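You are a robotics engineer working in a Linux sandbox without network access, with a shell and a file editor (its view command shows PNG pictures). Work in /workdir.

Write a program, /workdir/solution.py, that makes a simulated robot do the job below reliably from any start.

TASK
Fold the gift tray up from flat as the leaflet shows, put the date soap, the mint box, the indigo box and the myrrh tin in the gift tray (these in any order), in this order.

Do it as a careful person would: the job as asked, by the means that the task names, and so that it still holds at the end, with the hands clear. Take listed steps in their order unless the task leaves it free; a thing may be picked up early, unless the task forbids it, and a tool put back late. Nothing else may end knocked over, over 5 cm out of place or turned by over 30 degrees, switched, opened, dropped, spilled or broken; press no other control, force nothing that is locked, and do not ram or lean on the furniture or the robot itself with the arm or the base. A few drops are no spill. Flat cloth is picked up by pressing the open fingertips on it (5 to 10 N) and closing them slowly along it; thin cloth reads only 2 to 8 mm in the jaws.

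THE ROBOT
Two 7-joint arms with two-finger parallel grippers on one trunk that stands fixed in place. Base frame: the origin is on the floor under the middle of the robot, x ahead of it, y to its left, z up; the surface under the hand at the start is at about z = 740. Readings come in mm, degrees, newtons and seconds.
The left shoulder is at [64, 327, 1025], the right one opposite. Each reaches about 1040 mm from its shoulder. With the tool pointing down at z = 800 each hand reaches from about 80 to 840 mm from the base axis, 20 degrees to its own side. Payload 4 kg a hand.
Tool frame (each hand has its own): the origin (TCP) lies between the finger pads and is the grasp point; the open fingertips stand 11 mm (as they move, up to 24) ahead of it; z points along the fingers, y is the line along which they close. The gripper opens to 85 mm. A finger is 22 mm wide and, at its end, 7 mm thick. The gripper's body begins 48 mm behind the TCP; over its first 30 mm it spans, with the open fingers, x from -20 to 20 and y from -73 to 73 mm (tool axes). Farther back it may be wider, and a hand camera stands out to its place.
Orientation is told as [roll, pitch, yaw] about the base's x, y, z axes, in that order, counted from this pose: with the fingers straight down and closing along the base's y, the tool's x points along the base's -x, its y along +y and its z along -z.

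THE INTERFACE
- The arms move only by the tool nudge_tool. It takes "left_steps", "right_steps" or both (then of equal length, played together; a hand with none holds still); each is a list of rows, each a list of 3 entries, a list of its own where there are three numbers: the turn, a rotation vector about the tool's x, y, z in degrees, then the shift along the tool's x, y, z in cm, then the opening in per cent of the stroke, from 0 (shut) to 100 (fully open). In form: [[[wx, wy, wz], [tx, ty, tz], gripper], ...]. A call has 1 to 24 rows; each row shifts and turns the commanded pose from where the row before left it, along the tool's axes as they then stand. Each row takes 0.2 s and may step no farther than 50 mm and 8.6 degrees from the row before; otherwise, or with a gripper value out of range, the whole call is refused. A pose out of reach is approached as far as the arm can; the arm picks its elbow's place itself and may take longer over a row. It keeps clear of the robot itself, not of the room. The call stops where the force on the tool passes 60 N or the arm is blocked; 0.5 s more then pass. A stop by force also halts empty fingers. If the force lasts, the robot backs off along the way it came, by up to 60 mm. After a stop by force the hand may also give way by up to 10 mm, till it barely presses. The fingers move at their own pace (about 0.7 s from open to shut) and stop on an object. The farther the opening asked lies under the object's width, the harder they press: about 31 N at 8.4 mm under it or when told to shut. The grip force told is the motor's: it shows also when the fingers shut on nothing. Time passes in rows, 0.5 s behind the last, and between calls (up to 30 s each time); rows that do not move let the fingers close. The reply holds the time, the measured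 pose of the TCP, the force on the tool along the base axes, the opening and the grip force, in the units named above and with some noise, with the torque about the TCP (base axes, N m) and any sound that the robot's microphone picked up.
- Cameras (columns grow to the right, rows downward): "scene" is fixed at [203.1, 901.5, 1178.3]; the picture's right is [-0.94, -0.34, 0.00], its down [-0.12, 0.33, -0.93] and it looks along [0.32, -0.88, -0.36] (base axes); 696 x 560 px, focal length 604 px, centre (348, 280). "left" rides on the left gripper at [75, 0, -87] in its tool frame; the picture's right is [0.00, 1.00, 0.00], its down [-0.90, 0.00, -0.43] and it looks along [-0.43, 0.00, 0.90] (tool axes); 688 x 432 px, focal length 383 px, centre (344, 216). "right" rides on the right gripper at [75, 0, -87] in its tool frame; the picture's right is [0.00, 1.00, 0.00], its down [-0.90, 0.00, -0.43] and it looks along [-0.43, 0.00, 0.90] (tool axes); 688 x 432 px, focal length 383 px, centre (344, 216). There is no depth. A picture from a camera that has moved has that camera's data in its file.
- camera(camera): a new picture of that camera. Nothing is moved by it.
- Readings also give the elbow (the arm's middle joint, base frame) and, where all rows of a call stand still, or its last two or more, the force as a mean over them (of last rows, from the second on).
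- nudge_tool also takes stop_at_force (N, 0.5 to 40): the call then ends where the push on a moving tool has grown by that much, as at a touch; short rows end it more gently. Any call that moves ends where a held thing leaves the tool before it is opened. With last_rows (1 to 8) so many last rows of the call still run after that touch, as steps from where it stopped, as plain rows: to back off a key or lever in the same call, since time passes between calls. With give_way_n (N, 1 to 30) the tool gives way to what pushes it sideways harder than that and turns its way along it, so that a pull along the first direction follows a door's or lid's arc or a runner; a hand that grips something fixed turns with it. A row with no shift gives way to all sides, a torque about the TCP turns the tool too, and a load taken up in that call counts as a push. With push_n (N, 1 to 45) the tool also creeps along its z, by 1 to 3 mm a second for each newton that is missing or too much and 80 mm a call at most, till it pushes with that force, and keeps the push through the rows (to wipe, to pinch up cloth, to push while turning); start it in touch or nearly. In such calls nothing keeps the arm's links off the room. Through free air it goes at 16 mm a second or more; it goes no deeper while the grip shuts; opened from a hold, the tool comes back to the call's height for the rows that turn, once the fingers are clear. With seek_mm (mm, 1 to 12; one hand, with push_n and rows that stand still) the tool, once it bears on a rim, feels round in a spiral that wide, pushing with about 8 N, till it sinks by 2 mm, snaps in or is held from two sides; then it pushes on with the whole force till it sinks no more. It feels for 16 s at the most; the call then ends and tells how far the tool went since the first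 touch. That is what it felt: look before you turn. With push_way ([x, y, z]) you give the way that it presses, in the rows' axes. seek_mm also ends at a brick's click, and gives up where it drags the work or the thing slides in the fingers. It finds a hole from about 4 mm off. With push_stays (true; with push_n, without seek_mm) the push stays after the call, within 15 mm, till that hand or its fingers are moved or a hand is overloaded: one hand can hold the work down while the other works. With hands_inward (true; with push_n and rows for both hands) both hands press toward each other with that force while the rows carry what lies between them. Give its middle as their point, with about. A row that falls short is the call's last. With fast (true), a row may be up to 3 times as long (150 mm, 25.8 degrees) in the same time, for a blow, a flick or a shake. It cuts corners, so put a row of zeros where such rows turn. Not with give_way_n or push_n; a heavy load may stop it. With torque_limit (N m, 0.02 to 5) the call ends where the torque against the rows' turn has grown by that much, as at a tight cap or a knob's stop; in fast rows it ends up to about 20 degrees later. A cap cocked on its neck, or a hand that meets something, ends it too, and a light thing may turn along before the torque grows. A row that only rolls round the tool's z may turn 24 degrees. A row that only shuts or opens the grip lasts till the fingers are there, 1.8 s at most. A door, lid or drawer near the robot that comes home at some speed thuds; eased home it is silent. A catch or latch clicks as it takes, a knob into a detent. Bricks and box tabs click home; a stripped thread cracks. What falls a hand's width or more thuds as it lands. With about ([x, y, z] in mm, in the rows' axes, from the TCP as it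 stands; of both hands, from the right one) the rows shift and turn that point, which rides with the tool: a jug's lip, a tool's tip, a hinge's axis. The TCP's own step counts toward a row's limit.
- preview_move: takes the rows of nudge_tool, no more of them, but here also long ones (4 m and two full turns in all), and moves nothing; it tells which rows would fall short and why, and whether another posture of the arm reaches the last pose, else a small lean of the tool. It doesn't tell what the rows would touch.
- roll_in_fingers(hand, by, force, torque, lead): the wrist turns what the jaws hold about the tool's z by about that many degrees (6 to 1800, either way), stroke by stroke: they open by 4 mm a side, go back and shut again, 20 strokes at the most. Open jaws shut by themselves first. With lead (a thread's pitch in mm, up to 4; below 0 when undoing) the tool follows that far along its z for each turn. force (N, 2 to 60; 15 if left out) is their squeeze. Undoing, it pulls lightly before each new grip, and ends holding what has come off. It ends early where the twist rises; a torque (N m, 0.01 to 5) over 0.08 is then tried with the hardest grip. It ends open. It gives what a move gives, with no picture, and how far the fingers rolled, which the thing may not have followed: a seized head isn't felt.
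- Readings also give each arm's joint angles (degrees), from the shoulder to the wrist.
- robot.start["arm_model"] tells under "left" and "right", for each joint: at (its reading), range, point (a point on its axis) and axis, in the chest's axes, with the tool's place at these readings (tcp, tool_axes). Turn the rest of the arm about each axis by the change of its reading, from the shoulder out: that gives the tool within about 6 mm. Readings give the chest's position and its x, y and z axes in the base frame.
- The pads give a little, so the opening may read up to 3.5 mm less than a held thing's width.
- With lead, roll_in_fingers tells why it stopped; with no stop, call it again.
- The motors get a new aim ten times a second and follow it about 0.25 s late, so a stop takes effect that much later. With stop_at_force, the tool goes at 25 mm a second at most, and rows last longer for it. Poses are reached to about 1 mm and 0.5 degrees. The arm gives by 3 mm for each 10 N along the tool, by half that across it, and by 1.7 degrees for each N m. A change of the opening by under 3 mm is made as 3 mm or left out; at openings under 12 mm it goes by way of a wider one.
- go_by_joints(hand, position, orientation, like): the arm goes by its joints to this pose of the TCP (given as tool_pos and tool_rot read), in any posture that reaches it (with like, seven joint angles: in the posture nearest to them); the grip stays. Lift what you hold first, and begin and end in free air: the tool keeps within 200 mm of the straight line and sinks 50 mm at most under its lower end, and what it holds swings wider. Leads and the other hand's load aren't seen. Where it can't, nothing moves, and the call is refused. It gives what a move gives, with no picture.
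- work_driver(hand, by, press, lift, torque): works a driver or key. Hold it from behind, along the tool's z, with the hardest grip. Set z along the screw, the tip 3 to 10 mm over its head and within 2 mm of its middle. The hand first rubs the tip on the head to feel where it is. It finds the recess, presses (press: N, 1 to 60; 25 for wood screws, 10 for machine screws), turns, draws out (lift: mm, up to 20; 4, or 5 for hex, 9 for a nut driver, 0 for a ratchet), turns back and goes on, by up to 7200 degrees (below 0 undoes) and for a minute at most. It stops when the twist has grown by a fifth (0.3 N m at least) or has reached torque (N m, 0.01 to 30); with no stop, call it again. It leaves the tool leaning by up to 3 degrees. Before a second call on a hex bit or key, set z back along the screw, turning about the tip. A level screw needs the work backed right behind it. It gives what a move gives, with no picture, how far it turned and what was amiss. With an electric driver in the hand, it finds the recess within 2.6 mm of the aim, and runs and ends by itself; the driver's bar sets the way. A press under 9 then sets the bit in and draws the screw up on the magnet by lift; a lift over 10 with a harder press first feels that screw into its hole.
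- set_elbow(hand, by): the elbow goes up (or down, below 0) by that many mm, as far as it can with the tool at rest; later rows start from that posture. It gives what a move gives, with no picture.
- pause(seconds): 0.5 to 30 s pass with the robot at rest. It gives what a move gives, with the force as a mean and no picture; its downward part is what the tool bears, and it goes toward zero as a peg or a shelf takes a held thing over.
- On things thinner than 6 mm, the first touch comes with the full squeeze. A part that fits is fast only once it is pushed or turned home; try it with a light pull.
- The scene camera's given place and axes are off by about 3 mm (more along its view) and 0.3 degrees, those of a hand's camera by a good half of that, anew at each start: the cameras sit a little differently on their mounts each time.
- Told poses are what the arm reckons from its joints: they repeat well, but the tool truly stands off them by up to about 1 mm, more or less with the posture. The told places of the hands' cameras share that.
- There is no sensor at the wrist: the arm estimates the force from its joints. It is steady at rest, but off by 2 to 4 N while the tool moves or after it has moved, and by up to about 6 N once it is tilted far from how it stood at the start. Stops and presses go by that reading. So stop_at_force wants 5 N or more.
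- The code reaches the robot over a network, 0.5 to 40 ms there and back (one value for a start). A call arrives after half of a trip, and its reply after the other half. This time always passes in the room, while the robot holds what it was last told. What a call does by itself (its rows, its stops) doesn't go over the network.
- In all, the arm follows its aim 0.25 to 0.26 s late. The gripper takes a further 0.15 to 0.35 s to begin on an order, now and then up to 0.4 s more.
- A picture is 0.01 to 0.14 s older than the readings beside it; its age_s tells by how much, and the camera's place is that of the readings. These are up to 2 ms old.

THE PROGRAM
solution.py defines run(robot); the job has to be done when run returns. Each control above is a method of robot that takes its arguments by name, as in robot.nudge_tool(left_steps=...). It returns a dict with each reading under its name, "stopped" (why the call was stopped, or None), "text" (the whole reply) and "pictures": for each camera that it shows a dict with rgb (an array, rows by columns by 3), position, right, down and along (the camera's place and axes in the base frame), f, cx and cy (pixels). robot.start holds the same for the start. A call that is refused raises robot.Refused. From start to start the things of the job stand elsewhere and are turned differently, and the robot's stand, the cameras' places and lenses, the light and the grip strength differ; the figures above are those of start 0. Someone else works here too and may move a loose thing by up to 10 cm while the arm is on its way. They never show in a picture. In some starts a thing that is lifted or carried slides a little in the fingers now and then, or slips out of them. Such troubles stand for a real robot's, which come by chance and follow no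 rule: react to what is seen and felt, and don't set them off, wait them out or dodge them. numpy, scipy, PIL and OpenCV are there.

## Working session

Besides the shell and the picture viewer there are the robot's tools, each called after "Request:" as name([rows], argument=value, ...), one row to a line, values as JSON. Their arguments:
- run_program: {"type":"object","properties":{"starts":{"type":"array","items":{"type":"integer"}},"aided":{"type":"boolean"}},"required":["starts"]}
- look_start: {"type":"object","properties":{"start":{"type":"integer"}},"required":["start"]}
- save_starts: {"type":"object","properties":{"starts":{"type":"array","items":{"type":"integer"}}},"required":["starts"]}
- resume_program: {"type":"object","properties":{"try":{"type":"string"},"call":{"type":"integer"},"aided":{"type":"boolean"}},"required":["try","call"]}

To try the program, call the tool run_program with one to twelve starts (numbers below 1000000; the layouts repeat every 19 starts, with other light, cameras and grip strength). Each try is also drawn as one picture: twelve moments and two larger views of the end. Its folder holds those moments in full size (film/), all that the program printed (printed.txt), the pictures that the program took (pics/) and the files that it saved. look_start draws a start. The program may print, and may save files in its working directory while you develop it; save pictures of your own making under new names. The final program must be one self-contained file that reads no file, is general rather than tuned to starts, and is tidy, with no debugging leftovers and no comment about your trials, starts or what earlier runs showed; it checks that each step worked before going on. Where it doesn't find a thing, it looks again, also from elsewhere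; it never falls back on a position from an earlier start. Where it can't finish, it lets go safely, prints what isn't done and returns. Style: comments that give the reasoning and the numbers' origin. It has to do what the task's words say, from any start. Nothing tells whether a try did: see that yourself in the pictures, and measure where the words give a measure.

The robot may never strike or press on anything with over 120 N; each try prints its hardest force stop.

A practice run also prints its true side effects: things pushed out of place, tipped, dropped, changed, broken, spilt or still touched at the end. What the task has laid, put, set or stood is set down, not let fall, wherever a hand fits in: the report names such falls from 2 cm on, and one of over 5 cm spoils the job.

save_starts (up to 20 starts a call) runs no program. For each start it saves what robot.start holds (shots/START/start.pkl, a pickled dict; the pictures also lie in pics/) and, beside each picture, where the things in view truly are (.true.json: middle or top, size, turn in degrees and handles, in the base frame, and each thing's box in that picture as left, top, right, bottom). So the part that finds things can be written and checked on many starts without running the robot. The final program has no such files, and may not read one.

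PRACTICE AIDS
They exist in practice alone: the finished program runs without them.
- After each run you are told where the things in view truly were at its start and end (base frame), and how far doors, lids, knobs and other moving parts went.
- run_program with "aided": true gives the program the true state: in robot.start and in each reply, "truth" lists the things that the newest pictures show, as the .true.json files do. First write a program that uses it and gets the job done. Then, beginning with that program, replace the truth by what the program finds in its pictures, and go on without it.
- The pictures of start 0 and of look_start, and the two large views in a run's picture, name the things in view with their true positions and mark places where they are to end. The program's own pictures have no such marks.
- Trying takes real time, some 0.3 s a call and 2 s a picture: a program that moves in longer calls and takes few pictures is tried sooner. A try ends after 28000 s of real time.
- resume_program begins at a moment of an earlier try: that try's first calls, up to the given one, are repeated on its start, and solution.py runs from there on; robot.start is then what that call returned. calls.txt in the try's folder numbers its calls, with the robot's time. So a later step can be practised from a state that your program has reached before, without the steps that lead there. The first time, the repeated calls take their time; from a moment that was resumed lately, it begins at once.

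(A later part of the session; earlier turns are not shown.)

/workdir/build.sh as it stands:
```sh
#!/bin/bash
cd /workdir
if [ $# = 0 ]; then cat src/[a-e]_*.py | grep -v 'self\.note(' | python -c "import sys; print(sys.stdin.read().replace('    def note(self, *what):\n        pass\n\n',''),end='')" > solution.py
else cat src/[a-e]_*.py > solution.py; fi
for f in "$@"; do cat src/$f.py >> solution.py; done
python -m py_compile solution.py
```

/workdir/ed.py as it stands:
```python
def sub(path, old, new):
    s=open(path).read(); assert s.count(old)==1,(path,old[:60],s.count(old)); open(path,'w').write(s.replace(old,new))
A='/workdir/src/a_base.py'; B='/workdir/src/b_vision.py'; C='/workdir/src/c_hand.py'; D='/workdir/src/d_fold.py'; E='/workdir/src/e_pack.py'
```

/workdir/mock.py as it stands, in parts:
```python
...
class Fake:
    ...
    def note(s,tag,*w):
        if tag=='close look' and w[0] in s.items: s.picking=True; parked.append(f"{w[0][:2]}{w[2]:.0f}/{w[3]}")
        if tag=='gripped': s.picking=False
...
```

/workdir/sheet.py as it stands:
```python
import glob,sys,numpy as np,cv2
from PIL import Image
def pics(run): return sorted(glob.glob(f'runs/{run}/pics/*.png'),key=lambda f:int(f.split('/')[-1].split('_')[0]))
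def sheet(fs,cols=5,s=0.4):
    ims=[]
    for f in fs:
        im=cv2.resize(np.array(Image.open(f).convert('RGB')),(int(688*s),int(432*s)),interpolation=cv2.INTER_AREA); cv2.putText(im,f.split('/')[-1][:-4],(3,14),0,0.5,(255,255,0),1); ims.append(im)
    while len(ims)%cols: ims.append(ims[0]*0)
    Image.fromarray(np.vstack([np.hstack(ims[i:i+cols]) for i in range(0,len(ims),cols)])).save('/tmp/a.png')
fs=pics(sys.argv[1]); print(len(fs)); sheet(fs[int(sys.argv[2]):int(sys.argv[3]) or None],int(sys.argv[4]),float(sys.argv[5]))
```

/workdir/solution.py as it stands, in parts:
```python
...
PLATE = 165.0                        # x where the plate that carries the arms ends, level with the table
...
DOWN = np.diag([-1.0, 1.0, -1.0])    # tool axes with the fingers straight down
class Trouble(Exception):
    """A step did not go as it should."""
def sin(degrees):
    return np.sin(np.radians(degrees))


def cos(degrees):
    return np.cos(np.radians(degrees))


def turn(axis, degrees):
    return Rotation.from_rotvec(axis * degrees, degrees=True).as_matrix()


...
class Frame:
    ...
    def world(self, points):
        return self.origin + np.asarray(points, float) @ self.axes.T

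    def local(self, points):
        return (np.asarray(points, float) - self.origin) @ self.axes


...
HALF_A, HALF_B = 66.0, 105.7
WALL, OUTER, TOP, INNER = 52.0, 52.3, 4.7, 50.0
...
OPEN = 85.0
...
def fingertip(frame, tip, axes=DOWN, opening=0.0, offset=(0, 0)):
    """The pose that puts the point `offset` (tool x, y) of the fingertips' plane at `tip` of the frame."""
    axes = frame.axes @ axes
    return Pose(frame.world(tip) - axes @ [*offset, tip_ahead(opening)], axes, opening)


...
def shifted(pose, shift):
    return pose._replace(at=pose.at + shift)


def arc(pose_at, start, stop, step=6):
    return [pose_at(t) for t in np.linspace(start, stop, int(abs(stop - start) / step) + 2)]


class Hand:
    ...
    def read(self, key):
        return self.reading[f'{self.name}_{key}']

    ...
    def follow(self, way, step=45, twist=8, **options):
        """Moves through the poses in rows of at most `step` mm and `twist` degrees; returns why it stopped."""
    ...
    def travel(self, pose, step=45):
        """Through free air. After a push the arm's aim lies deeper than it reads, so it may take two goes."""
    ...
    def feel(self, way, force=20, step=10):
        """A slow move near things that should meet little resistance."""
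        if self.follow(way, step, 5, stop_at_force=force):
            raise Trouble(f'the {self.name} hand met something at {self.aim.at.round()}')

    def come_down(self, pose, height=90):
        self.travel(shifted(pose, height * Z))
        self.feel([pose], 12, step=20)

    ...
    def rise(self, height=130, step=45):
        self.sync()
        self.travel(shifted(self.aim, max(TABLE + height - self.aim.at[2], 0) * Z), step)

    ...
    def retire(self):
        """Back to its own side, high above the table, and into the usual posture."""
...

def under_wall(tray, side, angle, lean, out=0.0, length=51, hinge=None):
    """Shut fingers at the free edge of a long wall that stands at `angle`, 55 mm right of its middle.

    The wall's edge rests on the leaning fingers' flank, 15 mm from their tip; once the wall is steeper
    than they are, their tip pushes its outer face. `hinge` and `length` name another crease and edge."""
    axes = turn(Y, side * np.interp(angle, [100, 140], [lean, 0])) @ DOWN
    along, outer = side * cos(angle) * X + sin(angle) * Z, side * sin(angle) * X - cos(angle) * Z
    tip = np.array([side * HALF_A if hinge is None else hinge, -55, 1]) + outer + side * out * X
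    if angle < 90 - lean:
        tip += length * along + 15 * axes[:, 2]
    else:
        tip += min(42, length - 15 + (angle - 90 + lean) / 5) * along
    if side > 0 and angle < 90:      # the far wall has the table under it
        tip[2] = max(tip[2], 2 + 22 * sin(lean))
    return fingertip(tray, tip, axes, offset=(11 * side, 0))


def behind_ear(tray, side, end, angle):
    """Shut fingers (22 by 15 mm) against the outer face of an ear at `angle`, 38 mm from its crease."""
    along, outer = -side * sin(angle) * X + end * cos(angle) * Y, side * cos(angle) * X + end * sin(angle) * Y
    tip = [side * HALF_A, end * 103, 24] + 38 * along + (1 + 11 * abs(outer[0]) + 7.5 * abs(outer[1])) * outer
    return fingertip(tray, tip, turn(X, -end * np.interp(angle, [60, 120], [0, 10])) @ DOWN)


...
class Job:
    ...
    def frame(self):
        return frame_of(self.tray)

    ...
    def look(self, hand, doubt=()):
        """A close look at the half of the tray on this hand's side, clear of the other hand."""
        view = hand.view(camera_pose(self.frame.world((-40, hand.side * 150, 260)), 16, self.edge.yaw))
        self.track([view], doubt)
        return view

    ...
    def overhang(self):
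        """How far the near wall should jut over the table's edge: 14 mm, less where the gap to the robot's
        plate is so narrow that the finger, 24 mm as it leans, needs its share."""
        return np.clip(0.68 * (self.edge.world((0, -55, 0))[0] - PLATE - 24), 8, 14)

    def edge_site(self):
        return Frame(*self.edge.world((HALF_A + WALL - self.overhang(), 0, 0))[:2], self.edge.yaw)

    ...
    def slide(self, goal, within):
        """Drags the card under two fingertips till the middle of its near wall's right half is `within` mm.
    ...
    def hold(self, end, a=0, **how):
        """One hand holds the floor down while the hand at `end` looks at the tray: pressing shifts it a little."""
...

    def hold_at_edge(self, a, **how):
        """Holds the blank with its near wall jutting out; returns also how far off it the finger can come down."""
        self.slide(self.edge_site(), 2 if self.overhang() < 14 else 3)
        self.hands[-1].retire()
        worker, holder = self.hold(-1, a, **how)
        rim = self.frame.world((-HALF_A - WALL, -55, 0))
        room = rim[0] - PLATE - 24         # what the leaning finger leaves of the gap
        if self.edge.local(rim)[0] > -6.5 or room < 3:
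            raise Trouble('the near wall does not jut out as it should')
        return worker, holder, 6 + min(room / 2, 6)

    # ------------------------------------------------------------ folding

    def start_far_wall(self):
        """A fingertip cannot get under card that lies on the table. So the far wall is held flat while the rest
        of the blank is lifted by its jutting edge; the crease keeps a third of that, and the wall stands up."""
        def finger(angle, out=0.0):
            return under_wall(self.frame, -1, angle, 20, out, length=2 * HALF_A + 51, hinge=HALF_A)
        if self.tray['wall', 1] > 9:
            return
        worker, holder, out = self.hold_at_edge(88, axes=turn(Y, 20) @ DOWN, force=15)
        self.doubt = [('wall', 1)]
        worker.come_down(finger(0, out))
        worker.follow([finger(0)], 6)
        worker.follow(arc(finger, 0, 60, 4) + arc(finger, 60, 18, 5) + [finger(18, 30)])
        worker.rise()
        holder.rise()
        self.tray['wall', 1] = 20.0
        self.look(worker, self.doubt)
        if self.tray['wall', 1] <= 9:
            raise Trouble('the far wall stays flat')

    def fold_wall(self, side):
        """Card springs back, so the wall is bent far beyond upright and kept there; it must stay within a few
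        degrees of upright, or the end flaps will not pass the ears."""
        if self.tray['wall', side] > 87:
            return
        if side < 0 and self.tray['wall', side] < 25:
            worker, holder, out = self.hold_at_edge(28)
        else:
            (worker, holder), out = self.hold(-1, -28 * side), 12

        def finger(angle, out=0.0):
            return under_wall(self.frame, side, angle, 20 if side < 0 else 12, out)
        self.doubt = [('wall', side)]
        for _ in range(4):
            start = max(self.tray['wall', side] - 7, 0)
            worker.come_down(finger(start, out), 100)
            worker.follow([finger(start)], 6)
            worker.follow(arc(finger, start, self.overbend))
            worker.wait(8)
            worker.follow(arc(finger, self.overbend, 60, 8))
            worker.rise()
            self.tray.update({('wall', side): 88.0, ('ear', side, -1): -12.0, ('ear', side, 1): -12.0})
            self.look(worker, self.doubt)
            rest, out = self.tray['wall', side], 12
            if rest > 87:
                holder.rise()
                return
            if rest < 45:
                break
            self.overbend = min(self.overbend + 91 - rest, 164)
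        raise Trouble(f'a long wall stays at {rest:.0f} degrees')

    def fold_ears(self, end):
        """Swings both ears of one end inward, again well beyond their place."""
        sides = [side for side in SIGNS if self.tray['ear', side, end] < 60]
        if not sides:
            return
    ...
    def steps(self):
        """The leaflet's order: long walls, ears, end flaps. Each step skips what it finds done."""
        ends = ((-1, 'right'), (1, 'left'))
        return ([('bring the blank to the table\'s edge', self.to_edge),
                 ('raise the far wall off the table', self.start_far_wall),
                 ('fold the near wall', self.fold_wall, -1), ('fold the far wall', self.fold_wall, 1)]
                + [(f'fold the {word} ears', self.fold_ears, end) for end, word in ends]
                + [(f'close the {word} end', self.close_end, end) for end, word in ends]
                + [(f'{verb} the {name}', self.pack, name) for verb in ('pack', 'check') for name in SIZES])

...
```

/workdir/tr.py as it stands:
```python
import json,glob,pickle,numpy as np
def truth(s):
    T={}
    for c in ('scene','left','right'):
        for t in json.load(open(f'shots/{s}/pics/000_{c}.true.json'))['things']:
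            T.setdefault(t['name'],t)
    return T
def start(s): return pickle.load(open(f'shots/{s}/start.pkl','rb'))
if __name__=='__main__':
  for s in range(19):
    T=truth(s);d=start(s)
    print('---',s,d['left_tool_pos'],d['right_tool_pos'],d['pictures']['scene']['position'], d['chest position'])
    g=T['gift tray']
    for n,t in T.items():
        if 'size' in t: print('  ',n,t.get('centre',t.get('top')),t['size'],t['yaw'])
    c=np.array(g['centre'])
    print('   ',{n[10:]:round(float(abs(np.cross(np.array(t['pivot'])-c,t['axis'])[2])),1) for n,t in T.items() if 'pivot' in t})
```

View /tmp/a.png

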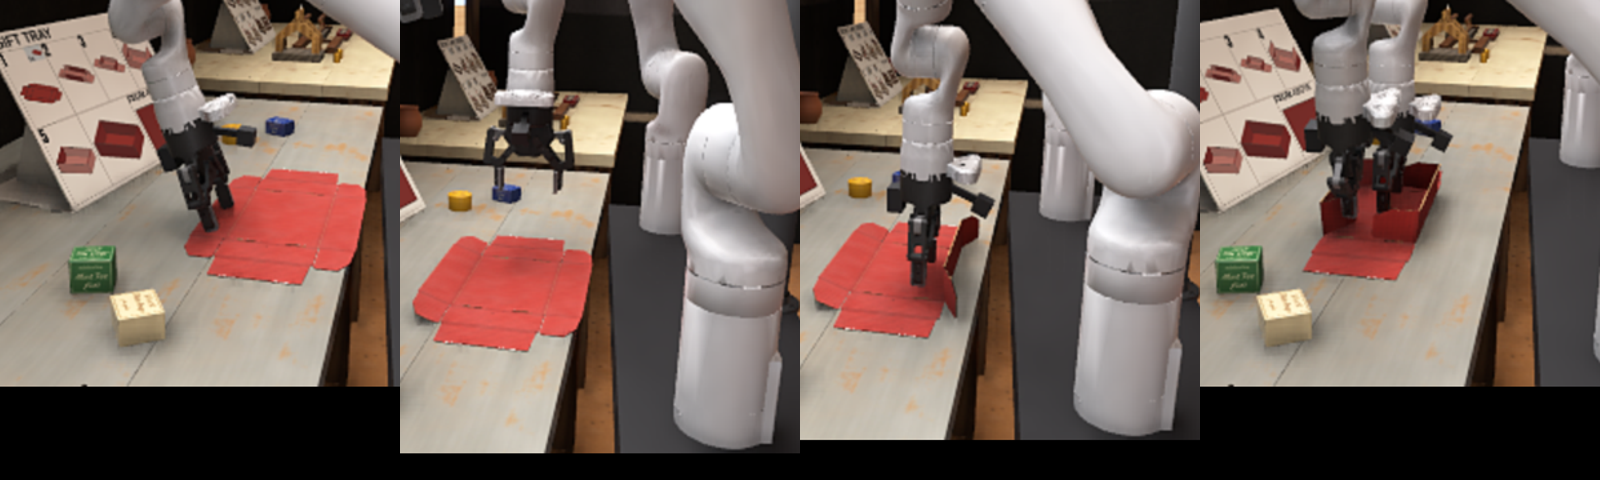

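```bash
cd /workdir && cat > /tmp/e.py <<'E'
import sys; sys.path.insert(0,'/workdir')
from ed import *
s=open(D).read()
a=s.index('def under_wall'); b=s.index('def behind_ear')
s=s[:a]+'''def lifting(side, angle, lean, hinge, length=WALL - 1):
    """Where a fingertip is as it turns card about a long crease, 55 mm right of the tray's middle. The card's
    edge rests on the leaning finger, 15 mm from its tip; once the card is the steeper, the tip pushes its face."""
    along, outer = side * cos(angle) * X + sin(angle) * Z, side * sin(angle) * X - cos(angle) * Z
    foot = np.array([hinge, -55, 1]) + outer
    if angle < 90 - lean:
        return foot + length * along - 15 * turn(Y, side * lean)[:, 2]
    return foot + min(42, length - 15 + (angle - 90 + lean) / 5) * along


def under_rim(tray, side, angle, out=0.0):
    """One finger of the open hand under the edge that juts over the table, with the card turned about the crease
    of that side's wall. With its pad to the edge, it takes only 9 mm of the gap between table and robot."""
    tip = lifting(-1, angle, 20, side * HALF_A, (1 + side) * HALF_A + WALL - 1) - out * X
    return fingertip(tray, tip, turn(Y, -20) @ turn(Z, -90) @ DOWN, OPEN, (0, -OPEN / 2))


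def behind_wall(tray, side, angle, out=0.0):
    """Shut fingers behind a long wall that already stands up a little; their lower corner keeps 2 mm off the table."""
    tip = lifting(side, angle, 12, side * HALF_A) + side * out * X
    tip[2] = max(tip[2], 2 + 22 * sin(12))
    return fingertip(tray, tip, turn(Y, side * np.interp(angle, [100, 140], [12, 0])) @ DOWN, offset=(11 * side, 0))


'''+s[b:]
a=s.index('    def hold_at_edge'); b=s.index('            worker.follow([finger(start)], 6)')
s=s[:a]+'''    # ------------------------------------------------------------ folding

    def start_wall(self, side):
        """A fingertip cannot get under card that lies on the table, only under the edge that juts out. So one hand
        holds the panel beyond the wall's crease down, and the other lifts the rest of the blank by that edge.
        The crease keeps a third or more of the bend, which leaves room for the fingers under the wall."""
        def finger(angle, out=0.0):
            return under_rim(self.frame, side, angle, out)
        held, bend, kept = (88, 60, 20.0) if side > 0 else (28, 90, 44.0)
        if self.tray['wall', side] > kept / 2:
            return
        self.slide(self.edge_site(), 2 if self.overhang() < 12 else 3)
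        self.hands[-1].retire()
        worker, holder = self.hold(-1, held, axes=turn(Y, 20) @ DOWN, force=15)      # the hands lean apart
        rim = self.frame.world((-HALF_A - WALL, -55, 0))
        room = rim[0] - PLATE - 9          # what the finger leaves of the gap
        self.note('rim', -self.edge.local(rim)[0], room)
        if self.edge.local(rim)[0] > -6.5 or room < 3:
            raise Trouble('the near wall does not jut out as it should')
        self.doubt = [('wall', side)]
        beside = finger(0, min(room / 2, 8))
        worker.travel(shifted(beside, -90 * beside.axes[:, 2]))
        worker.feel([beside], 12, step=20)
        worker.follow([finger(0)], 6)
        self.note('under')
        worker.follow(arc(finger, 0, bend, 4))
        self.note('lifted')
        worker.follow(arc(finger, bend, kept - 2, 5) + [finger(kept - 2, 30)])
        worker.rise()
        holder.rise()
        self.tray['wall', side] = kept
        self.look(worker, self.doubt)
        if self.tray['wall', side] <= kept / 2:
            raise Trouble('a long wall stays flat')

    def fold_wall(self, side):
        """Card springs back, so the wall is bent far beyond upright and kept there; it must stay within a few
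        degrees of upright, or the end flaps will not pass the ears."""
        def finger(angle, out=0.0):
            return behind_wall(self.frame, side, angle, out)
        if self.tray['wall', side] > 87:
            return
        if side < 0:        # the far wall has had its start while the near one still jutted out
            self.start_wall(side)
        worker, holder = self.hold(-1, -28 * side)
        self.doubt = [('wall', side)]
        for _ in range(4):
            start = max(self.tray['wall', side] - 15, 0)
            worker.come_down(finger(start, 12), 100)
'''+s[b:]
open(D,'w').write(s)
sub(D,"            rest, out = self.tray['wall', side], 12\n","            rest = self.tray['wall', side]\n")
sub(D,'''        plate is so narrow that the finger, 24 mm as it leans, needs its share."""
        return np.clip(0.68 * (self.edge.world((0, -55, 0))[0] - PLATE - 24), 8, 14)''','''        plate is so narrow that the finger, 9 mm as it leans, needs its share."""
        return np.clip((self.edge.world((0, -55, 0))[0] - PLATE - 9) / 2, 9, 14)''')
sub(E,"self.start_far_wall)","self.start_wall, 1)")
E
python /tmp/e.py && python mock.py | grep -v '{}'; ./build.sh z_debug && grep -n "under_wall\|hold_at_edge\|start_far" solution.py
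```

```text
(no output)
```

Request:
run_program(starts=[11,14,18], aided=true)

```text
start 11: the program ran to its end; ended at 858 s after 500 calls; force stops 0; side effects: none; picture: runs/053_start11/film.png
truly, at the start (base frame, mm): gift tray middle [407.0, -12.0, 741.0], turned -54.0 degrees; date soap middle [484.0, 187.0, 757.0], turned 24.0 degrees; gift tray inside top [410.0, -10.0, 742.0], turned -54.0 degrees; mint box middle [287.0, 224.0, 762.0], turned -169.0 degrees; indigo box middle [508.0, -349.0, 755.0], turned -129.0 degrees; myrrh tin middle [296.0, -398.0, 756.0], turned 124.0 degrees; gift tray right inner wall middle [518.0, -164.0, 741.0], turned to 0.0 degrees (shut 90.0, open 0.0); gift tray right wall top middle [502.0, -142.0, 741.0], turned to 0.0 degrees (shut 90.0, open 0.0); gift tray right front ear middle [412.0, -173.0, 741.0], turned to 0.0 degrees (shut 90.0, open 0.0); gift tray right outer wall middle [485.0, -119.0, 741.0], turned to 0.0 degrees (shut 90.0, open 0.0); gift tray left back ear middle [401.0, 148.0, 741.0], turned to 0.0 degrees (shut 90.0, open 0.0); gift tray right back ear middle [558.0, -66.0, 741.0], turned to 0.0 degrees (shut 90.0, open 0.0); gift tray back wall middle [481.0, 42.0, 741.0], turned to 0.0 degrees (shut 90.0, open 0.0); gift tray left outer wall middle [329.0, 94.0, 741.0], turned to 0.0 degrees (shut 90.0, open 0.0); gift tray left wall top middle [312.0, 117.0, 741.0], turned to 0.0 degrees (shut 90.0, open 0.0); leaflet middle [686.0, 67.0, 873.0], turned -82.0 degrees
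truly, at the end (base frame, mm): gift tray middle [383.0, -8.0, 741.0], turned -92.0 degrees; date soap middle [416.0, 33.0, 759.0], turned -1.0 degrees; gift tray inside top [387.0, -8.0, 742.0], turned -92.0 degrees; mint box middle [355.0, 35.0, 764.0], turned 178.0 degrees; indigo box middle [412.0, -51.0, 757.0], turned -92.0 degrees; myrrh tin middle [351.0, -49.0, 758.0], turned 123.0 degrees; gift tray right wall top middle [380.0, -112.0, 793.0], turned to 88.6 degrees (shut 90.0, open 0.0); gift tray left wall top middle [386.0, 96.0, 793.0], turned to 89.3 degrees (shut 90.0, open 0.0); gift tray right outer wall middle [380.0, -114.0, 767.0], turned to 89.5 degrees (shut 90.0, open 0.0); gift tray right inner wall middle [380.0, -109.0, 768.0], turned to 90.6 degrees (shut 90.0, open 0.0); gift tray right front ear middle [343.0, -110.0, 766.0], turned to 89.6 degrees (shut 90.0, open 0.0); gift tray left outer wall middle [386.0, 98.0, 767.0], turned to 89.5 degrees (shut 90.0, open 0.0); gift tray left inner wall middle [386.0, 93.0, 768.0], turned to 89.9 degrees (shut 90.0, open 0.0); gift tray left front ear middle [349.0, 97.0, 766.0], turned to 89.6 degrees (shut 90.0, open 0.0); gift tray left back ear middle [423.0, 95.0, 766.0], turned to 89.6 degrees (shut 90.0, open 0.0)
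truly, parts that move: gift tray right inner wall turns from 90 (shut) to 0 (open) degrees: 0 at the start, 0 to 104.9 on the way, 90.6 at the end; gift tray right wall top turns from 90 (shut) to 0 (open) degrees: 0 at the start, 0 to 102.7 on the way, 88.6 at the end; gift tray right front ear turns from 90 (shut) to 0 (open) degrees: 0 at the start, -22 to 147.3 on the way, 89.6 at the end; gift tray right outer wall turns from 90 (shut) to 0 (open) degrees: 0 at the start, 0 to 90.8 on the way, 89.5 at the end; gift tray left back ear turns from 90 (shut) to 0 (open) degrees: 0 at the start, -30.9 to 146.9 on the way, 89.6 at the end; gift tray right back ear turns from 90 (shut) to 0 (open) degrees: 0 at the start, -30.9 to 147 on the way, 89.6 at the end; gift tray back wall turns from 90 (shut) to 0 (open) degrees: 0 at the start, 0 to 150.7 on the way, 89.7 at the end; gift tray left outer wall turns from 90 (shut) to 0 (open) degrees: 0 at the start, 0 to 90.5 on the way, 89.5 at the end
The tray is folded and packed.

start 14: the program ran to its end; ended at 963 s after 552 calls; force stops 0; side effects: none; picture: runs/053_start14/film.png
truly, at the start (base frame, mm): gift tray middle [389.0, -177.0, 741.0], turned 60.0 degrees; date soap middle [389.0, 197.0, 757.0], turned 119.0 degrees; gift tray inside top [385.0, -175.0, 742.0], turned 60.0 degrees; mint box middle [482.0, 103.0, 762.0], turned 14.0 degrees; indigo box middle [378.0, -464.0, 755.0], turned 152.0 degrees; myrrh tin middle [464.0, -384.0, 756.0], turned -18.0 degrees; gift tray right inner wall middle [484.0, -15.0, 741.0], turned to 0.0 degrees (shut 90.0, open 0.0); gift tray right wall top middle [470.0, -39.0, 741.0], turned to 0.0 degrees (shut 90.0, open 0.0);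 gift tray right outer wall middle [456.0, -63.0, 741.0], turned to 0.0 degrees (shut 90.0, open 0.0); gift tray left front ear middle [399.0, -337.0, 741.0], turned to 0.0 degrees (shut 90.0, open 0.0); gift tray right front ear middle [534.0, -109.0, 741.0], turned to 0.0 degrees (shut 90.0, open 0.0); gift tray right back ear middle [378.0, -17.0, 741.0], turned to 0.0 degrees (shut 90.0, open 0.0); leaflet middle [676.0, -187.0, 873.0], turned -104.0 degrees; gift tray front wall middle [468.0, -224.0, 741.0], turned to 0.0 degrees (shut 90.0, open 0.0); gift tray left outer wall middle [322.0, -291.0, 741.0], turned to 0.0 degrees (shut 90.0, open 0.0); gift tray left wall top middle [307.0, -315.0, 741.0], turned to 0.0 degrees (shut 90.0, open 0.0)
truly, at the end (base frame, mm): gift tray middle [389.0, -14.0, 741.0], turned 86.0 degrees; date soap middle [422.0, 25.0, 759.0], turned 86.0 degrees; gift tray inside top [385.0, -14.0, 742.0], turned 86.0 degrees; mint box middle [360.0, 30.0, 764.0], turned -4.0 degrees; indigo box middle [417.0, -56.0, 757.0], turned 176.0 degrees; myrrh tin middle [356.0, -53.0, 758.0], turned -22.0 degrees; gift tray left wall top middle [382.0, -117.0, 793.0], turned to 88.7 degrees (shut 90.0, open 0.0); gift tray right wall top middle [396.0, 90.0, 793.0], turned to 88.9 degrees (shut 90.0, open 0.0); gift tray left outer wall middle [381.0, -120.0, 767.0], turned to 89.5 degrees (shut 90.0, open 0.0); gift tray left inner wall middle [382.0, -115.0, 768.0], turned to 90.5 degrees (shut 90.0, open 0.0); gift tray left back ear middle [345.0, -115.0, 766.0], turned to 89.6 degrees (shut 90.0, open 0.0); gift tray right outer wall middle [396.0, 92.0, 767.0], turned to 89.5 degrees (shut 90.0, open 0.0); gift tray right back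 ear middle [359.0, 92.0, 766.0], turned to 89.6 degrees (shut 90.0, open 0.0); gift tray right inner wall middle [396.0, 87.0, 768.0], turned to 90.3 degrees (shut 90.0, open 0.0); gift tray right front ear middle [433.0, 87.0, 766.0], turned to 89.6 degrees (shut 90.0, open 0.0)
truly, parts that move: gift tray right inner wall turns from 90 (shut) to 0 (open) degrees: 0 at the start, -0.6 to 106.8 on the way, 90.3 at the end; gift tray right wall top turns from 90 (shut) to 0 (open) degrees: 0 at the start, 0 to 103.7 on the way, 88.9 at the end; gift tray right outer wall turns from 90 (shut) to 0 (open) degrees: 0 at the start, 0 to 90.5 on the way, 89.5 at the end; gift tray left front ear turns from 90 (shut) to 0 (open) degrees: 0 at the start, -27.9 to 144.7 on the way, 89.6 at the end; gift tray right front ear turns from 90 (shut) to 0 (open) degrees: 0 at the start, -27.9 to 147.1 on the way, 89.6 at the end; gift tray right back ear turns from 90 (shut) to 0 (open) degrees: 0 at the start, -19.9 to 145.2 on the way, 89.6 at the end; gift tray front wall turns from 90 (shut) to 0 (open) degrees: 0 at the start, 0 to 150.1 on the way, 89.7 at the end; gift tray left outer wall turns from 90 (shut) to 0 (open) degrees: 0 at the start, 0 to 90.9 on the way, 89.5 at the end
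The tray is folded and packed.

start 18: the program ran to its end; ended at 909 s after 538 calls; force stops 0; side effects: none; picture: runs/053_start18/film.png
truly, at the start (base frame, mm): gift tray middle [598.0, 83.0, 741.0], turned -95.0 degrees; date soap middle [439.0, 107.0, 757.0], turned -42.0 degrees; gift tray inside top [602.0, 82.0, 742.0], turned -95.0 degrees; mint box middle [626.0, 362.0, 762.0], turned 174.0 degrees; indigo box middle [548.0, -230.0, 755.0], turned -54.0 degrees; myrrh tin middle [664.0, -205.0, 756.0], turned -44.0 degrees; gift tray left inner wall middle [614.0, 270.0, 741.0], turned to 0.0 degrees (shut 90.0, open 0.0); gift tray left wall top middle [612.0, 242.0, 741.0], turned to 0.0 degrees (shut 90.0, open 0.0); gift tray left front ear middle [519.0, 222.0, 741.0], turned to 0.0 degrees (shut 90.0, open 0.0); gift tray left outer wall middle [609.0, 214.0, 741.0], turned to 0.0 degrees (shut 90.0, open 0.0); gift tray right inner wall middle [582.0, -105.0, 741.0], turned to 0.0 degrees (shut 90.0, open 0.0); gift tray right wall top middle [584.0, -77.0, 741.0], turned to 0.0 degrees (shut 90.0, open 0.0); gift tray left back ear middle [699.0, 207.0, 741.0], turned to 0.0 degrees (shut 90.0, open 0.0); gift tray right front ear middle [497.0, -42.0, 741.0], turned to 0.0 degrees (shut 90.0, open 0.0); gift tray right outer wall middle [587.0, -49.0, 741.0], turned to 0.0 degrees (shut 90.0, open 0.0); gift tray front wall middle [506.0, 90.0, 741.0], turned to 0.0 degrees (shut 90.0, open 0.0)
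truly, at the end (base frame, mm): gift tray middle [481.0, 0.0, 741.0], turned -86.0 degrees; date soap middle [510.0, 45.0, 759.0], turned -86.0 degrees; gift tray inside top [485.0, 0.0, 742.0], turned -86.0 degrees; mint box middle [446.0, 41.0, 764.0], turned -177.0 degrees; indigo box middle [515.0, -40.0, 757.0], turned 4.0 degrees; myrrh tin middle [453.0, -44.0, 758.0], turned -41.0 degrees; gift tray left wall top middle [474.0, 104.0, 793.0], turned to 88.3 degrees (shut 90.0, open 0.0); gift tray right wall top middle [488.0, -103.0, 793.0], turned to 87.3 degrees (shut 90.0, open 0.0); gift tray left front ear middle [438.0, 101.0, 766.0], turned to 89.6 degrees (shut 90.0, open 0.0); gift tray right front ear middle [451.0, -106.0, 766.0], turned to 89.6 degrees (shut 90.0, open 0.0); gift tray left outer wall middle [474.0, 106.0, 767.0], turned to 89.5 degrees (shut 90.0, open 0.0); gift tray left inner wall middle [475.0, 101.0, 768.0], turned to 90.9 degrees (shut 90.0, open 0.0); gift tray right outer wall middle [488.0, -106.0, 767.0], turned to 89.5 degrees (shut 90.0, open 0.0); gift tray right inner wall middle [488.0, -100.0, 768.0], turned to 91.8 degrees (shut 90.0, open 0.0)
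truly, parts that move: gift tray left inner wall turns from 90 (shut) to 0 (open) degrees: 0 at the start, 0 to 105.5 on the way, 90.9 at the end; gift tray left wall top turns from 90 (shut) to 0 (open) degrees: 0 at the start, 0 to 103.9 on the way, 88.3 at the end; gift tray left front ear turns from 90 (shut) to 0 (open) degrees: 0 at the start, -38 to 145.7 on the way, 89.6 at the end; gift tray left outer wall turns from 90 (shut) to 0 (open) degrees: 0 at the start, 0 to 90.5 on the way, 89.5 at the end; gift tray right inner wall turns from 90 (shut) to 0 (open) degrees: 0 at the start, 0 to 100.5 on the way, 91.8 at the end; gift tray right wall top turns from 90 (shut) to 0 (open) degrees: 0 at the start, -0.2 to 103.7 on the way, 87.3 at the end; gift tray left back ear turns from 90 (shut) to 0 (open) degrees: 0 at the start, -27.7 to 145.1 on the way, 89.6 at the end; gift tray right front ear turns from 90 (shut) to 0 (open) degrees: 0 at the start, -38 to 154.8 on the way, 89.6 at the end
pack the myrrh tin: the myrrh tin is not between the fingers
pack the myrrh tin: it came down on something
The tray is folded and packed.
```

```bash
cd /workdir && for s in 11 14 18; do echo "== $s"; awk '/calibrated/{f=1} f' runs/053_start$s/log.txt | grep -v survey | head -27 | cut -c1-170; done; echo; tail -32 runs/053_start18/log.txt | grep -v " track" | cut -c1-220
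```

```text
== 11
[85 119s] calibrated x=321.0/321 y=-1.3/-1 yaw=-2.7/-3 0.94 [-0.78, -2.2, 2.28, 0.01, 0.02, -0.04] [0.3, -0.12, 0.15, -0.01, 0.04, 0.05] [208.   0. 740.] -1.94
[87 119s] track x=321.2/321 y=-1.3/-1 yaw=-2.7/-3 q=0.95 e=0.2,0.4
   TEXT 88 every row is in reach
[97 136s] track x=315.2/315 y=-3.4/-3 yaw=-1.7/-2 q=0.98 e=0.2,0.3
   TEXT 98 every row is in reach
[109 155s] track x=313.6/314 y=-3.6/-3 yaw=-2.0/-2 q=0.98 e=0.2,0.3
[117 172s] track x=313.9/314 y=-3.8/-3 yaw=-2.0/-2 q=0.99 e=0.2,0.3
[117 172s] rim 12.1 20.0 | x=314 y=-3 yaw=-2 | F [ 0  4 14] [ 1 -1  0]
[120 182s] under | x=314 y=-4 yaw=-2 | F [ 0  4 14] [-4  0 -1]
[121 186s] lifted | x=346 y=-5 yaw=-2 w+=59 w-=4 | F [ 0  4 14] [-2  0 -1]
[127 195s] track w+=21/21 x=315.5/316 y=-3.1/-3 yaw=-2.7/-3 q=0.99 e=0.2,0.3
[133 202s] track w+=21 x=315.7/316 y=-3.4/-3 yaw=-2.6/-3 q=0.93 e=0.2,0.4
[139 215s] track w+=21/21 x=315.4/316 y=-3.2/-3 yaw=-2.7/-3 q=0.96 e=0.2,0.3
[139 215s] rim 11.3 20.9 | x=316 y=-3 yaw=-3 w+=21 | F [ 0  3 14] [0 0 0]
[142 226s] under | x=316 y=-3 yaw=-3 w+=21 | F [ 0  3 14] [0 0 0]
[143 231s] lifted | x=318 y=-4 yaw=-2 w+=21 w-=81 | F [ 0  3 14] [-4 -2 -3]
[149 241s] track w-=40/39 w+=21/21 x=317.5/318 y=-3.9/-4 yaw=-1.9/-2 q=1.00 e=0.5,0.3
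[155 250s] track w-=40/39 w+=21/21 x=318.3/318 y=-4.2/-4 yaw=-2.1/-2 q=1.00 e=0.5,0.3
[164 278s] track w-=87/87 e--=-9/-9 e-+=-12/-9 w+=21/21 x=319.2/319 y=-4.8/-4 yaw=-1.8/-2 q=1.00 e=0.5,0.3
[172 287s] track w-=87 e--=-10/-9 e-+=-11/-9 w+=20 x=319.4/319 y=-4.9/-4 yaw=-1.6/-2 q=0.97 e=0.3,0.4
[178 299s] track w-=87/87 e--=-9/-9 e-+=-12/-9 w+=21/21 x=319.5/319 y=-4.6/-4 yaw=-1.8/-2 q=0.99 e=0.5,0.3
[188 327s] track w-=87/87 e--=-9/-9 e-+=-12/-9 w+=86/86 e+-=-6/-5 e++=-12/-5 x=319.0/319 y=-5.2/-5 yaw=-1.8/-2 q=0.98 e=0.6,0.3
[197 352s] track w-=87/87 e--=-9/-9 e-+=-12/-9 w+=90/90 e+-=-15/-14 e++=-12/-14 x=319.3/319 y=-5.3/-5 yaw=-1.9/-2 q=0.98 e=0.5,0.3
[205 360s] track w-=87 e--=-10/-9 e-+=-11/-9 w+=90 e+-=-16/-14 e++=-15/-14 x=319.5/319 y=-5.5/-5 yaw=-1.7/-2 q=0.97 e=0.4,0.4
   TEXT 206 every row is in reach
[215 376s] track w-=88/86 e--=-9 e-+=8/-9 w+=89/89 e+-=-15/-14 e++=-15/-14 x=381.2/381 y=-8.6/-9 yaw=-1.2/-1 q=0.95 e=0.7,0.3
[221 387s] track w-=86/86 e--=-9/-9 e-+=8/-9 w+=89/89 e+-=-15/-14 e++=-15/-14 x=381.2/381 y=-9.3/-9 yaw=-1.4/-1 q=0.98 e=0.5,0.3
== 14
[86 144s] calibrated x=316.4/316 y=-6.7/-6 yaw=-4.3/-4 0.97 [0.32, -0.31, -0.69, 0.02, -0.04, -0.02] [-0.27, 1.03, 0.28, 0.05, -0.08, -0.04] [207.7   0.  740. ] -3.95
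[88 144s] track x=316.0/316 y=-6.4/-6 yaw=-4.3/-4 q=0.94 e=0.2,0.4
   TEXT 89 every row is in reach
[98 160s] track x=316.0/316 y=-6.4/-7 yaw=-3.6/-4 q=0.88 e=0.3,0.3
   TEXT 99 every row is in reach
[110 180s] track x=315.7/315 y=-6.8/-7 yaw=-4.2/-4 q=0.98 e=0.2,0.3
   TEXT 111 every row is in reach
[122 198s] track x=315.2/315 y=-6.8/-7 yaw=-3.8/-4 q=0.88 e=0.3,0.3
   TEXT 123 every row is in reach
[134 218s] track x=313.9/314 y=-6.6/-6 yaw=-4.2/-4 q=0.96 e=0.2,0.3
[142 235s] track x=314.1/314 y=-6.7/-6 yaw=-4.2/-4 q=0.99 e=0.2,0.3
[142 235s] rim 11.7 18.4 | x=314 y=-6 yaw=-4 | F [-2  3 14] [ 1 -1  3]
[145 245s] under | x=314 y=-6 yaw=-4 | F [-2  3 14] [2 3 3]
[146 249s] lifted | x=345 y=-9 yaw=-4 w+=58 w-=4 | F [-2  3 14] [2 1 2]
[152 258s] track w+=18/21 x=316.5/315 y=-6.2/-6 yaw=-4.7/-5 q=0.97 e=0.2,0.3
[158 265s] track w+=19 x=315.7/315 y=-6.2/-6 yaw=-4.7/-5 q=0.94 e=0.2,0.5
   TEXT 159 every row is in reach
[168 281s] track w+=20/21 x=315.2/315 y=-7.6/-8 yaw=-3.8/-4 q=0.91 e=0.3,0.3
   TEXT 169 every row is in reach
[180 301s] track w+=20/21 x=312.7/313 y=-6.8/-7 yaw=-4.1/-4 q=0.98 e=0.2,0.3
[188 317s] track w+=19/21 x=312.9/313 y=-7.1/-7 yaw=-4.1/-4 q=0.97 e=0.2,0.3
[188 317s] rim 12.7 17.3 | x=313 y=-7 yaw=-4 w+=21 | F [-2  2 15] [ 0 -1  0]
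[191 327s] under | x=313 y=-7 yaw=-4 w+=21 | F [-2  2 15] [0 2 2]
[192 332s] lifted | x=315 y=-8 yaw=-3 w-=82 w+=21 | F [-2  2 15] [ 0  0 -1]
[198 342s] track w-=41/40 w+=19/21 x=315.3/315 y=-7.9/-8 yaw=-3.5/-3 q=0.99 e=0.6,0.3
[204 351s] track w-=41/40 w+=19/21 x=314.9/315 y=-7.7/-8 yaw=-3.5/-3 q=1.00 e=0.5,0.3
[213 378s] track w-=87/86 e--=-8/-8 e-+=-12/-8 w+=18/21 x=316.1/316 y=-10.0/-8 yaw=-3.2/-3 q=0.96 e=0.5,0.3
== 18
[86 117s] calibrated x=474.0/474 y=1.4/2 yaw=2.3/2 0.97 [-0.68, -2.31, -4.85, -0.07, -0.05, -0.06] [0.01, 0.78, 1.41, 0.1, -0.07, 0.02] [367.8   0.  740. ] 1.1
[88 117s] track x=473.2/474 y=1.8/2 yaw=2.2/2 q=0.85 e=0.3,0.4
   TEXT 89 every row is in reach
[98 134s] track x=472.6/473 y=1.5/2 yaw=2.1/2 q=1.00 e=0.2,0.3
[106 150s] track x=472.6/473 y=1.9/2 yaw=2.1/2 q=1.00 e=0.2,0.3
[106 150s] rim 12.2 182.7 | x=473 y=2 yaw=2 | F [-6  4 16] [-1 -1  0]
[109 159s] under | x=473 y=1 yaw=2 | F [-6  4 16] [-4  0  0]
[110 163s] lifted | x=505 y=3 yaw=2 w+=59 w-=4 | F [-6  4 16] [-3  1 -3]
[116 171s] track w+=23/21 x=474.3/475 y=1.1/1 yaw=2.2/2 q=0.99 e=0.2,0.3
[122 180s] track w+=22 x=473.6/475 y=1.3/1 yaw=2.0/2 q=0.83 e=0.3,0.4
   TEXT 123 every row is in reach
[132 196s] track w+=22/21 x=473.3/474 y=1.2/1 yaw=2.3/2 q=1.00 e=0.2,0.3
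[140 212s] track w+=21/21 x=473.9/474 y=0.9/1 yaw=2.2/2 q=0.95 e=0.2,0.3
[140 212s] rim 10.8 184.1 | x=474 y=1 yaw=2 w+=21 | F [-4  4 15] [-1  2  0]
[143 220s] under | x=475 y=1 yaw=2 w+=21 | F [-4  4 15] [-2  0 -1]
[144 226s] lifted | x=479 y=0 yaw=3 w-=81 w+=21 | F [-4  4 15] [-3  1 -3]
[150 236s] track w-=40/39 w+=21/21 x=478.4/479 y=-0.1/0 yaw=3.5/3 q=0.99 e=0.5,0.3
[156 245s] track w-=39/39 w+=21/21 x=478.1/479 y=-0.5/-1 yaw=3.5/3 q=1.00 e=0.5,0.3
[165 273s] track w-=86/86 e--=-5/-5 e-+=-12/-5 w+=20/21 x=479.1/480 y=-1.5/-1 yaw=3.9/4 q=0.99 e=0.5,0.3
[174 297s] track w-=91/91 e--=-19/-18 e-+=-12/-18 w+=20/21 x=479.9/480 y=-1.7/-1 yaw=3.9/4 q=1.00 e=0.4,0.3
[182 305s] track w-=91 e--=-16/-18 e-+=-16/-18 w+=20 x=479.6/480 y=-1.2/-1 yaw=3.7/4 q=0.80 e=0.2,0.4
[188 319s] track w-=91/91 e--=-19/-18 e-+=-12/-18 w+=21/21 x=480.3/480 y=-1.5/-1 yaw=3.9/4 q=1.00 e=0.4,0.3
[198 347s] track w-=91/91 e--=-19/-18 e-+=-12/-18 w+=89/88 e+-=-14/-13 e++=-12/-13 x=480.2/481 y=-1.8/-2 yaw=3.9/4 q=0.98 e=0.5,0.3
[206 357s] track w-=90 e--=-26/-18 e-+=-27/-18 w+=99 e+-=-12 e++=-11 x=489.4/481 y=-0.9/-2 yaw=3.7/4 q=0.85 e=0.4,0.5
[212 370s] track w-=91/91 e--=-19/-18 e-+=-12/-18 w+=89/88 e+-=-14/-13 e++=-12/-13 x=479.9/481 y=-1.7/-2 yaw=3.9/4 q=0.96 e=0.5,0.3
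[226 412s] track w-=84/83 e--=86/91 e-+=-12/-18 w+=84/84 e+-=85/82 e++=-12/-13 x=482.0/483 y=-0.9/-1 yaw=4.5/4 q=0.98 e=0.6,0.3
[234 420s] track w-=85 e--=86/91 e-+=-0/-18 w+=85 e+-=78 e++=-14 x=482.3/483 y=-1.0/-1 yaw=4.4/4 q=0.95 e=0.3,0.4

   TEXT 471 every row is in reach
[473 821s] close look myrrh tin [ 635.2 -135.2    0. ] [636.0, -136.0, 756.0] -47.0 0 [0 0]
[476 827s] gripped myrrh tin 50 48.8 18.2 | x=481 y=0 yaw=4 e+-=90 o-=90 i-=92 t-=87 w+=89 e--=90 w-=89 e++=90 i+=91 | F [-1  2  0] [-1  1  0]
[482 834s] set down 40.0 48.8 18.2 | x=481 y=0 yaw=4 t-=87 w-=89 e--=90 i-=92 o-=90 e+-=90 w+=89 t+=88 i+=91 e-+=90 | F [-1  2  0] [1 1 0]
[486 843s] set down 0.8 48.8 18.0 | x=481 y=0 yaw=4 e+-=90 o-=90 i-=92 t-=87 w+=89 e--=90 w-=89 e++=90 i+=91 | F [-1  2  0] [-1  0  1]
[488 846s] trouble pack the myrrh tin it came down on something | x=481 y=0 yaw=4 e+-=90 t-=87 o-=90 i-=92 w+=89 e--=90 w-=89 e++=90 t+=88 | F [-1  2  0] [-1  1 -1]
[494 851s] survey myrr 634,-135 1.00
   TEXT 495 every row is in reach
[497 855s] close look myrrh tin [ 634.4 -134.9    0. ] [635.0, -136.0, 756.0] -47.0 0 [0 0]
[500 861s] gripped myrrh tin 50 48.8 18.4 | x=481 y=0 yaw=4 e+-=90 o-=90 i-=92 t-=87 w+=89 e--=90 w-=89 e++=90 i+=91 | F [-1  3  1] [-2 -1  1]
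[506 870s] set down -6.0 48.3 17.2 | x=481 y=0 yaw=4 w-=89 e--=90 i-=92 o-=90 t-=87 e+-=90 w+=89 e-+=90 i+=91 o+=90 | F [-1  3  1] [-2 -1  2]
[512 877s] close look myrrh tin [452.6 -43.6   0. ] [453.0, -44.0, 758.0] -41.0 0 [0 0]
[516 881s] survey
[518 883s] close look date soap [510.   44.6  93.8] [510.0, 45.0, 759.0] -86.0 0 [0 0]
[522 888s] survey
[524 891s] close look mint box [446.4  39.9   2.8] [446.0, 41.0, 764.0] -177.0 0 [0 0]
[528 896s] survey
[530 899s] close look indigo box [514.5 -38.6   3.1] [515.0, -40.0, 757.0] 4.0 0 [0 0]
[534 903s] survey
[536 906s] close look myrrh tin [452.9 -42.9  -0. ] [453.0, -44.0, 758.0] -41.0 0 [0 0]
```

```bash
cd /workdir && grep -h "set down" runs/04[5-9]*/log.txt runs/05*/log.txt | awk '{print int($5+100.5)-100}' | sort -n | uniq -c | tr '\n' ';'; echo; grep " rim " runs/04[56]*/log.txt | awk '{split($1,a,"/"); print a[2],$4,$5}' | tr '\n' ';'; echo; grep -n "" runs/053_start18/log.txt | grep -B12 "set down 40" | cut -c1-200; python sheet.py 053_start18 -30 -18 4 0.55
```

```text
      1 -6;      9 -1;     64 0;     17 1;      3 2;      1 3;      1 6;      1 15;      1 19;      1 40;
045_start39 11.4 30.0;045_start39 10.7 30.6;045_start40 10.2 62.3;045_start40 11.4 61.2;045_start42 10.8 183.9;045_start42 12.1 182.5;045_start43 11.1 50.4;045_start43 11.7 49.6;045_start44 15.4 149.6;045_start44 12.5 152.4;045_start45 10.8 152.6;045_start45 11.8 151.5;046_start46 11.4 161.4;046_start46 12.7 160.2;046_start47 11.5 156.6;046_start47 11.3 156.9;046_start48 11.3 53.5;046_start48 11.6 53.3;046_start49 10.1 7.7;046_start49 9.9 7.9;046_start50 11.4 108.8;046_start50 10.5 109.6;046_start51 12.4 72.6;046_start51 11.7 73.4;046_start53 11.7 140.0;046_start53 11.2 140.7;046_start54 13.9 37.8;046_start54 12.6 38.9;046_start56 12.6 167.0;046_start56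 11.4 168.2;
124:[455 800s] track w-=86 o-=90/90 t-=90/87 i-=90 e--=90/90 e-+=90/90 w+=98 o+=90/90 t+=90/88 i+=90/91 e+-=90 e++=90 x=488.7/481 y=0.8/0 yaw=3.4/4 q=0.79 e=0.5,0.3
125:[455 800s] survey myrr 663,-204 1.00
126:   TEXT 456 every row is in reach
127:[458 802s] close look myrrh tin [ 663.4 -203.7   -0. ] [664.0, -205.0, 756.0] -44.0 0 [0 0]
128:[461 807s] gripped myrrh tin 50 44.4 0.1 | x=481 y=0 yaw=4 e+-=90 o-=90 t-=87 i-=92 e--=90 w+=89 w-=89 e++=90 i+=91 | F [0 1 1] [0 0 0]
129:[462 809s] trouble pack the myrrh tin the myrrh tin is not between the fingers | x=481 y=0 yaw=4 e+-=90 o-=90 t-=87 i-=92 e--=90 w+=89 w-=89 e++=90 i+=91 | F [0 1 1] [0 0 0]
130:[470 818s] track w-=85 o-=90/90 t-=90/87 i-=90 e--=90/90 e-+=90/90 w+=98 o+=90/90 t+=90/88 i+=90/91 e+-=90 e++=90 x=488.3/481 y=0.9/0 yaw=3.4/4 q=0.82 e=0.5,0.3
131:[470 818s] survey myrr 635,-135 1.00
132:   TEXT 471 every row is in reach
133:[473 821s] close look myrrh tin [ 635.2 -135.2    0. ] [636.0, -136.0, 756.0] -47.0 0 [0 0]
134:[476 827s] gripped myrrh tin 50 48.8 18.2 | x=481 y=0 yaw=4 e+-=90 o-=90 i-=92 t-=87 w+=89 e--=90 w-=89 e++=90 i+=91 | F [-1  2  0] [-1  1  0]
135:[479 830s] track w-=89/89 o-=90/90 t-=90/87 i-=90/92 e--=90/90 e-+=90/90 w+=89/89 o+=90 t+=90/88 i+=90/91 e+-=90/90 e++=90 x=480.7/481 y=-0.0/0 yaw=3.9/4 q=0.95 e=0.3,0.2
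136:[482 834s] set down 40.0 48.8 18.2 | x=481 y=0 yaw=4 t-=87 w-=89 e--=90 i-=92 o-=90 e+-=90 w+=89 t+=88 i+=91 e-+=90 | F [-1  2  0] [1 1 0]
100
```

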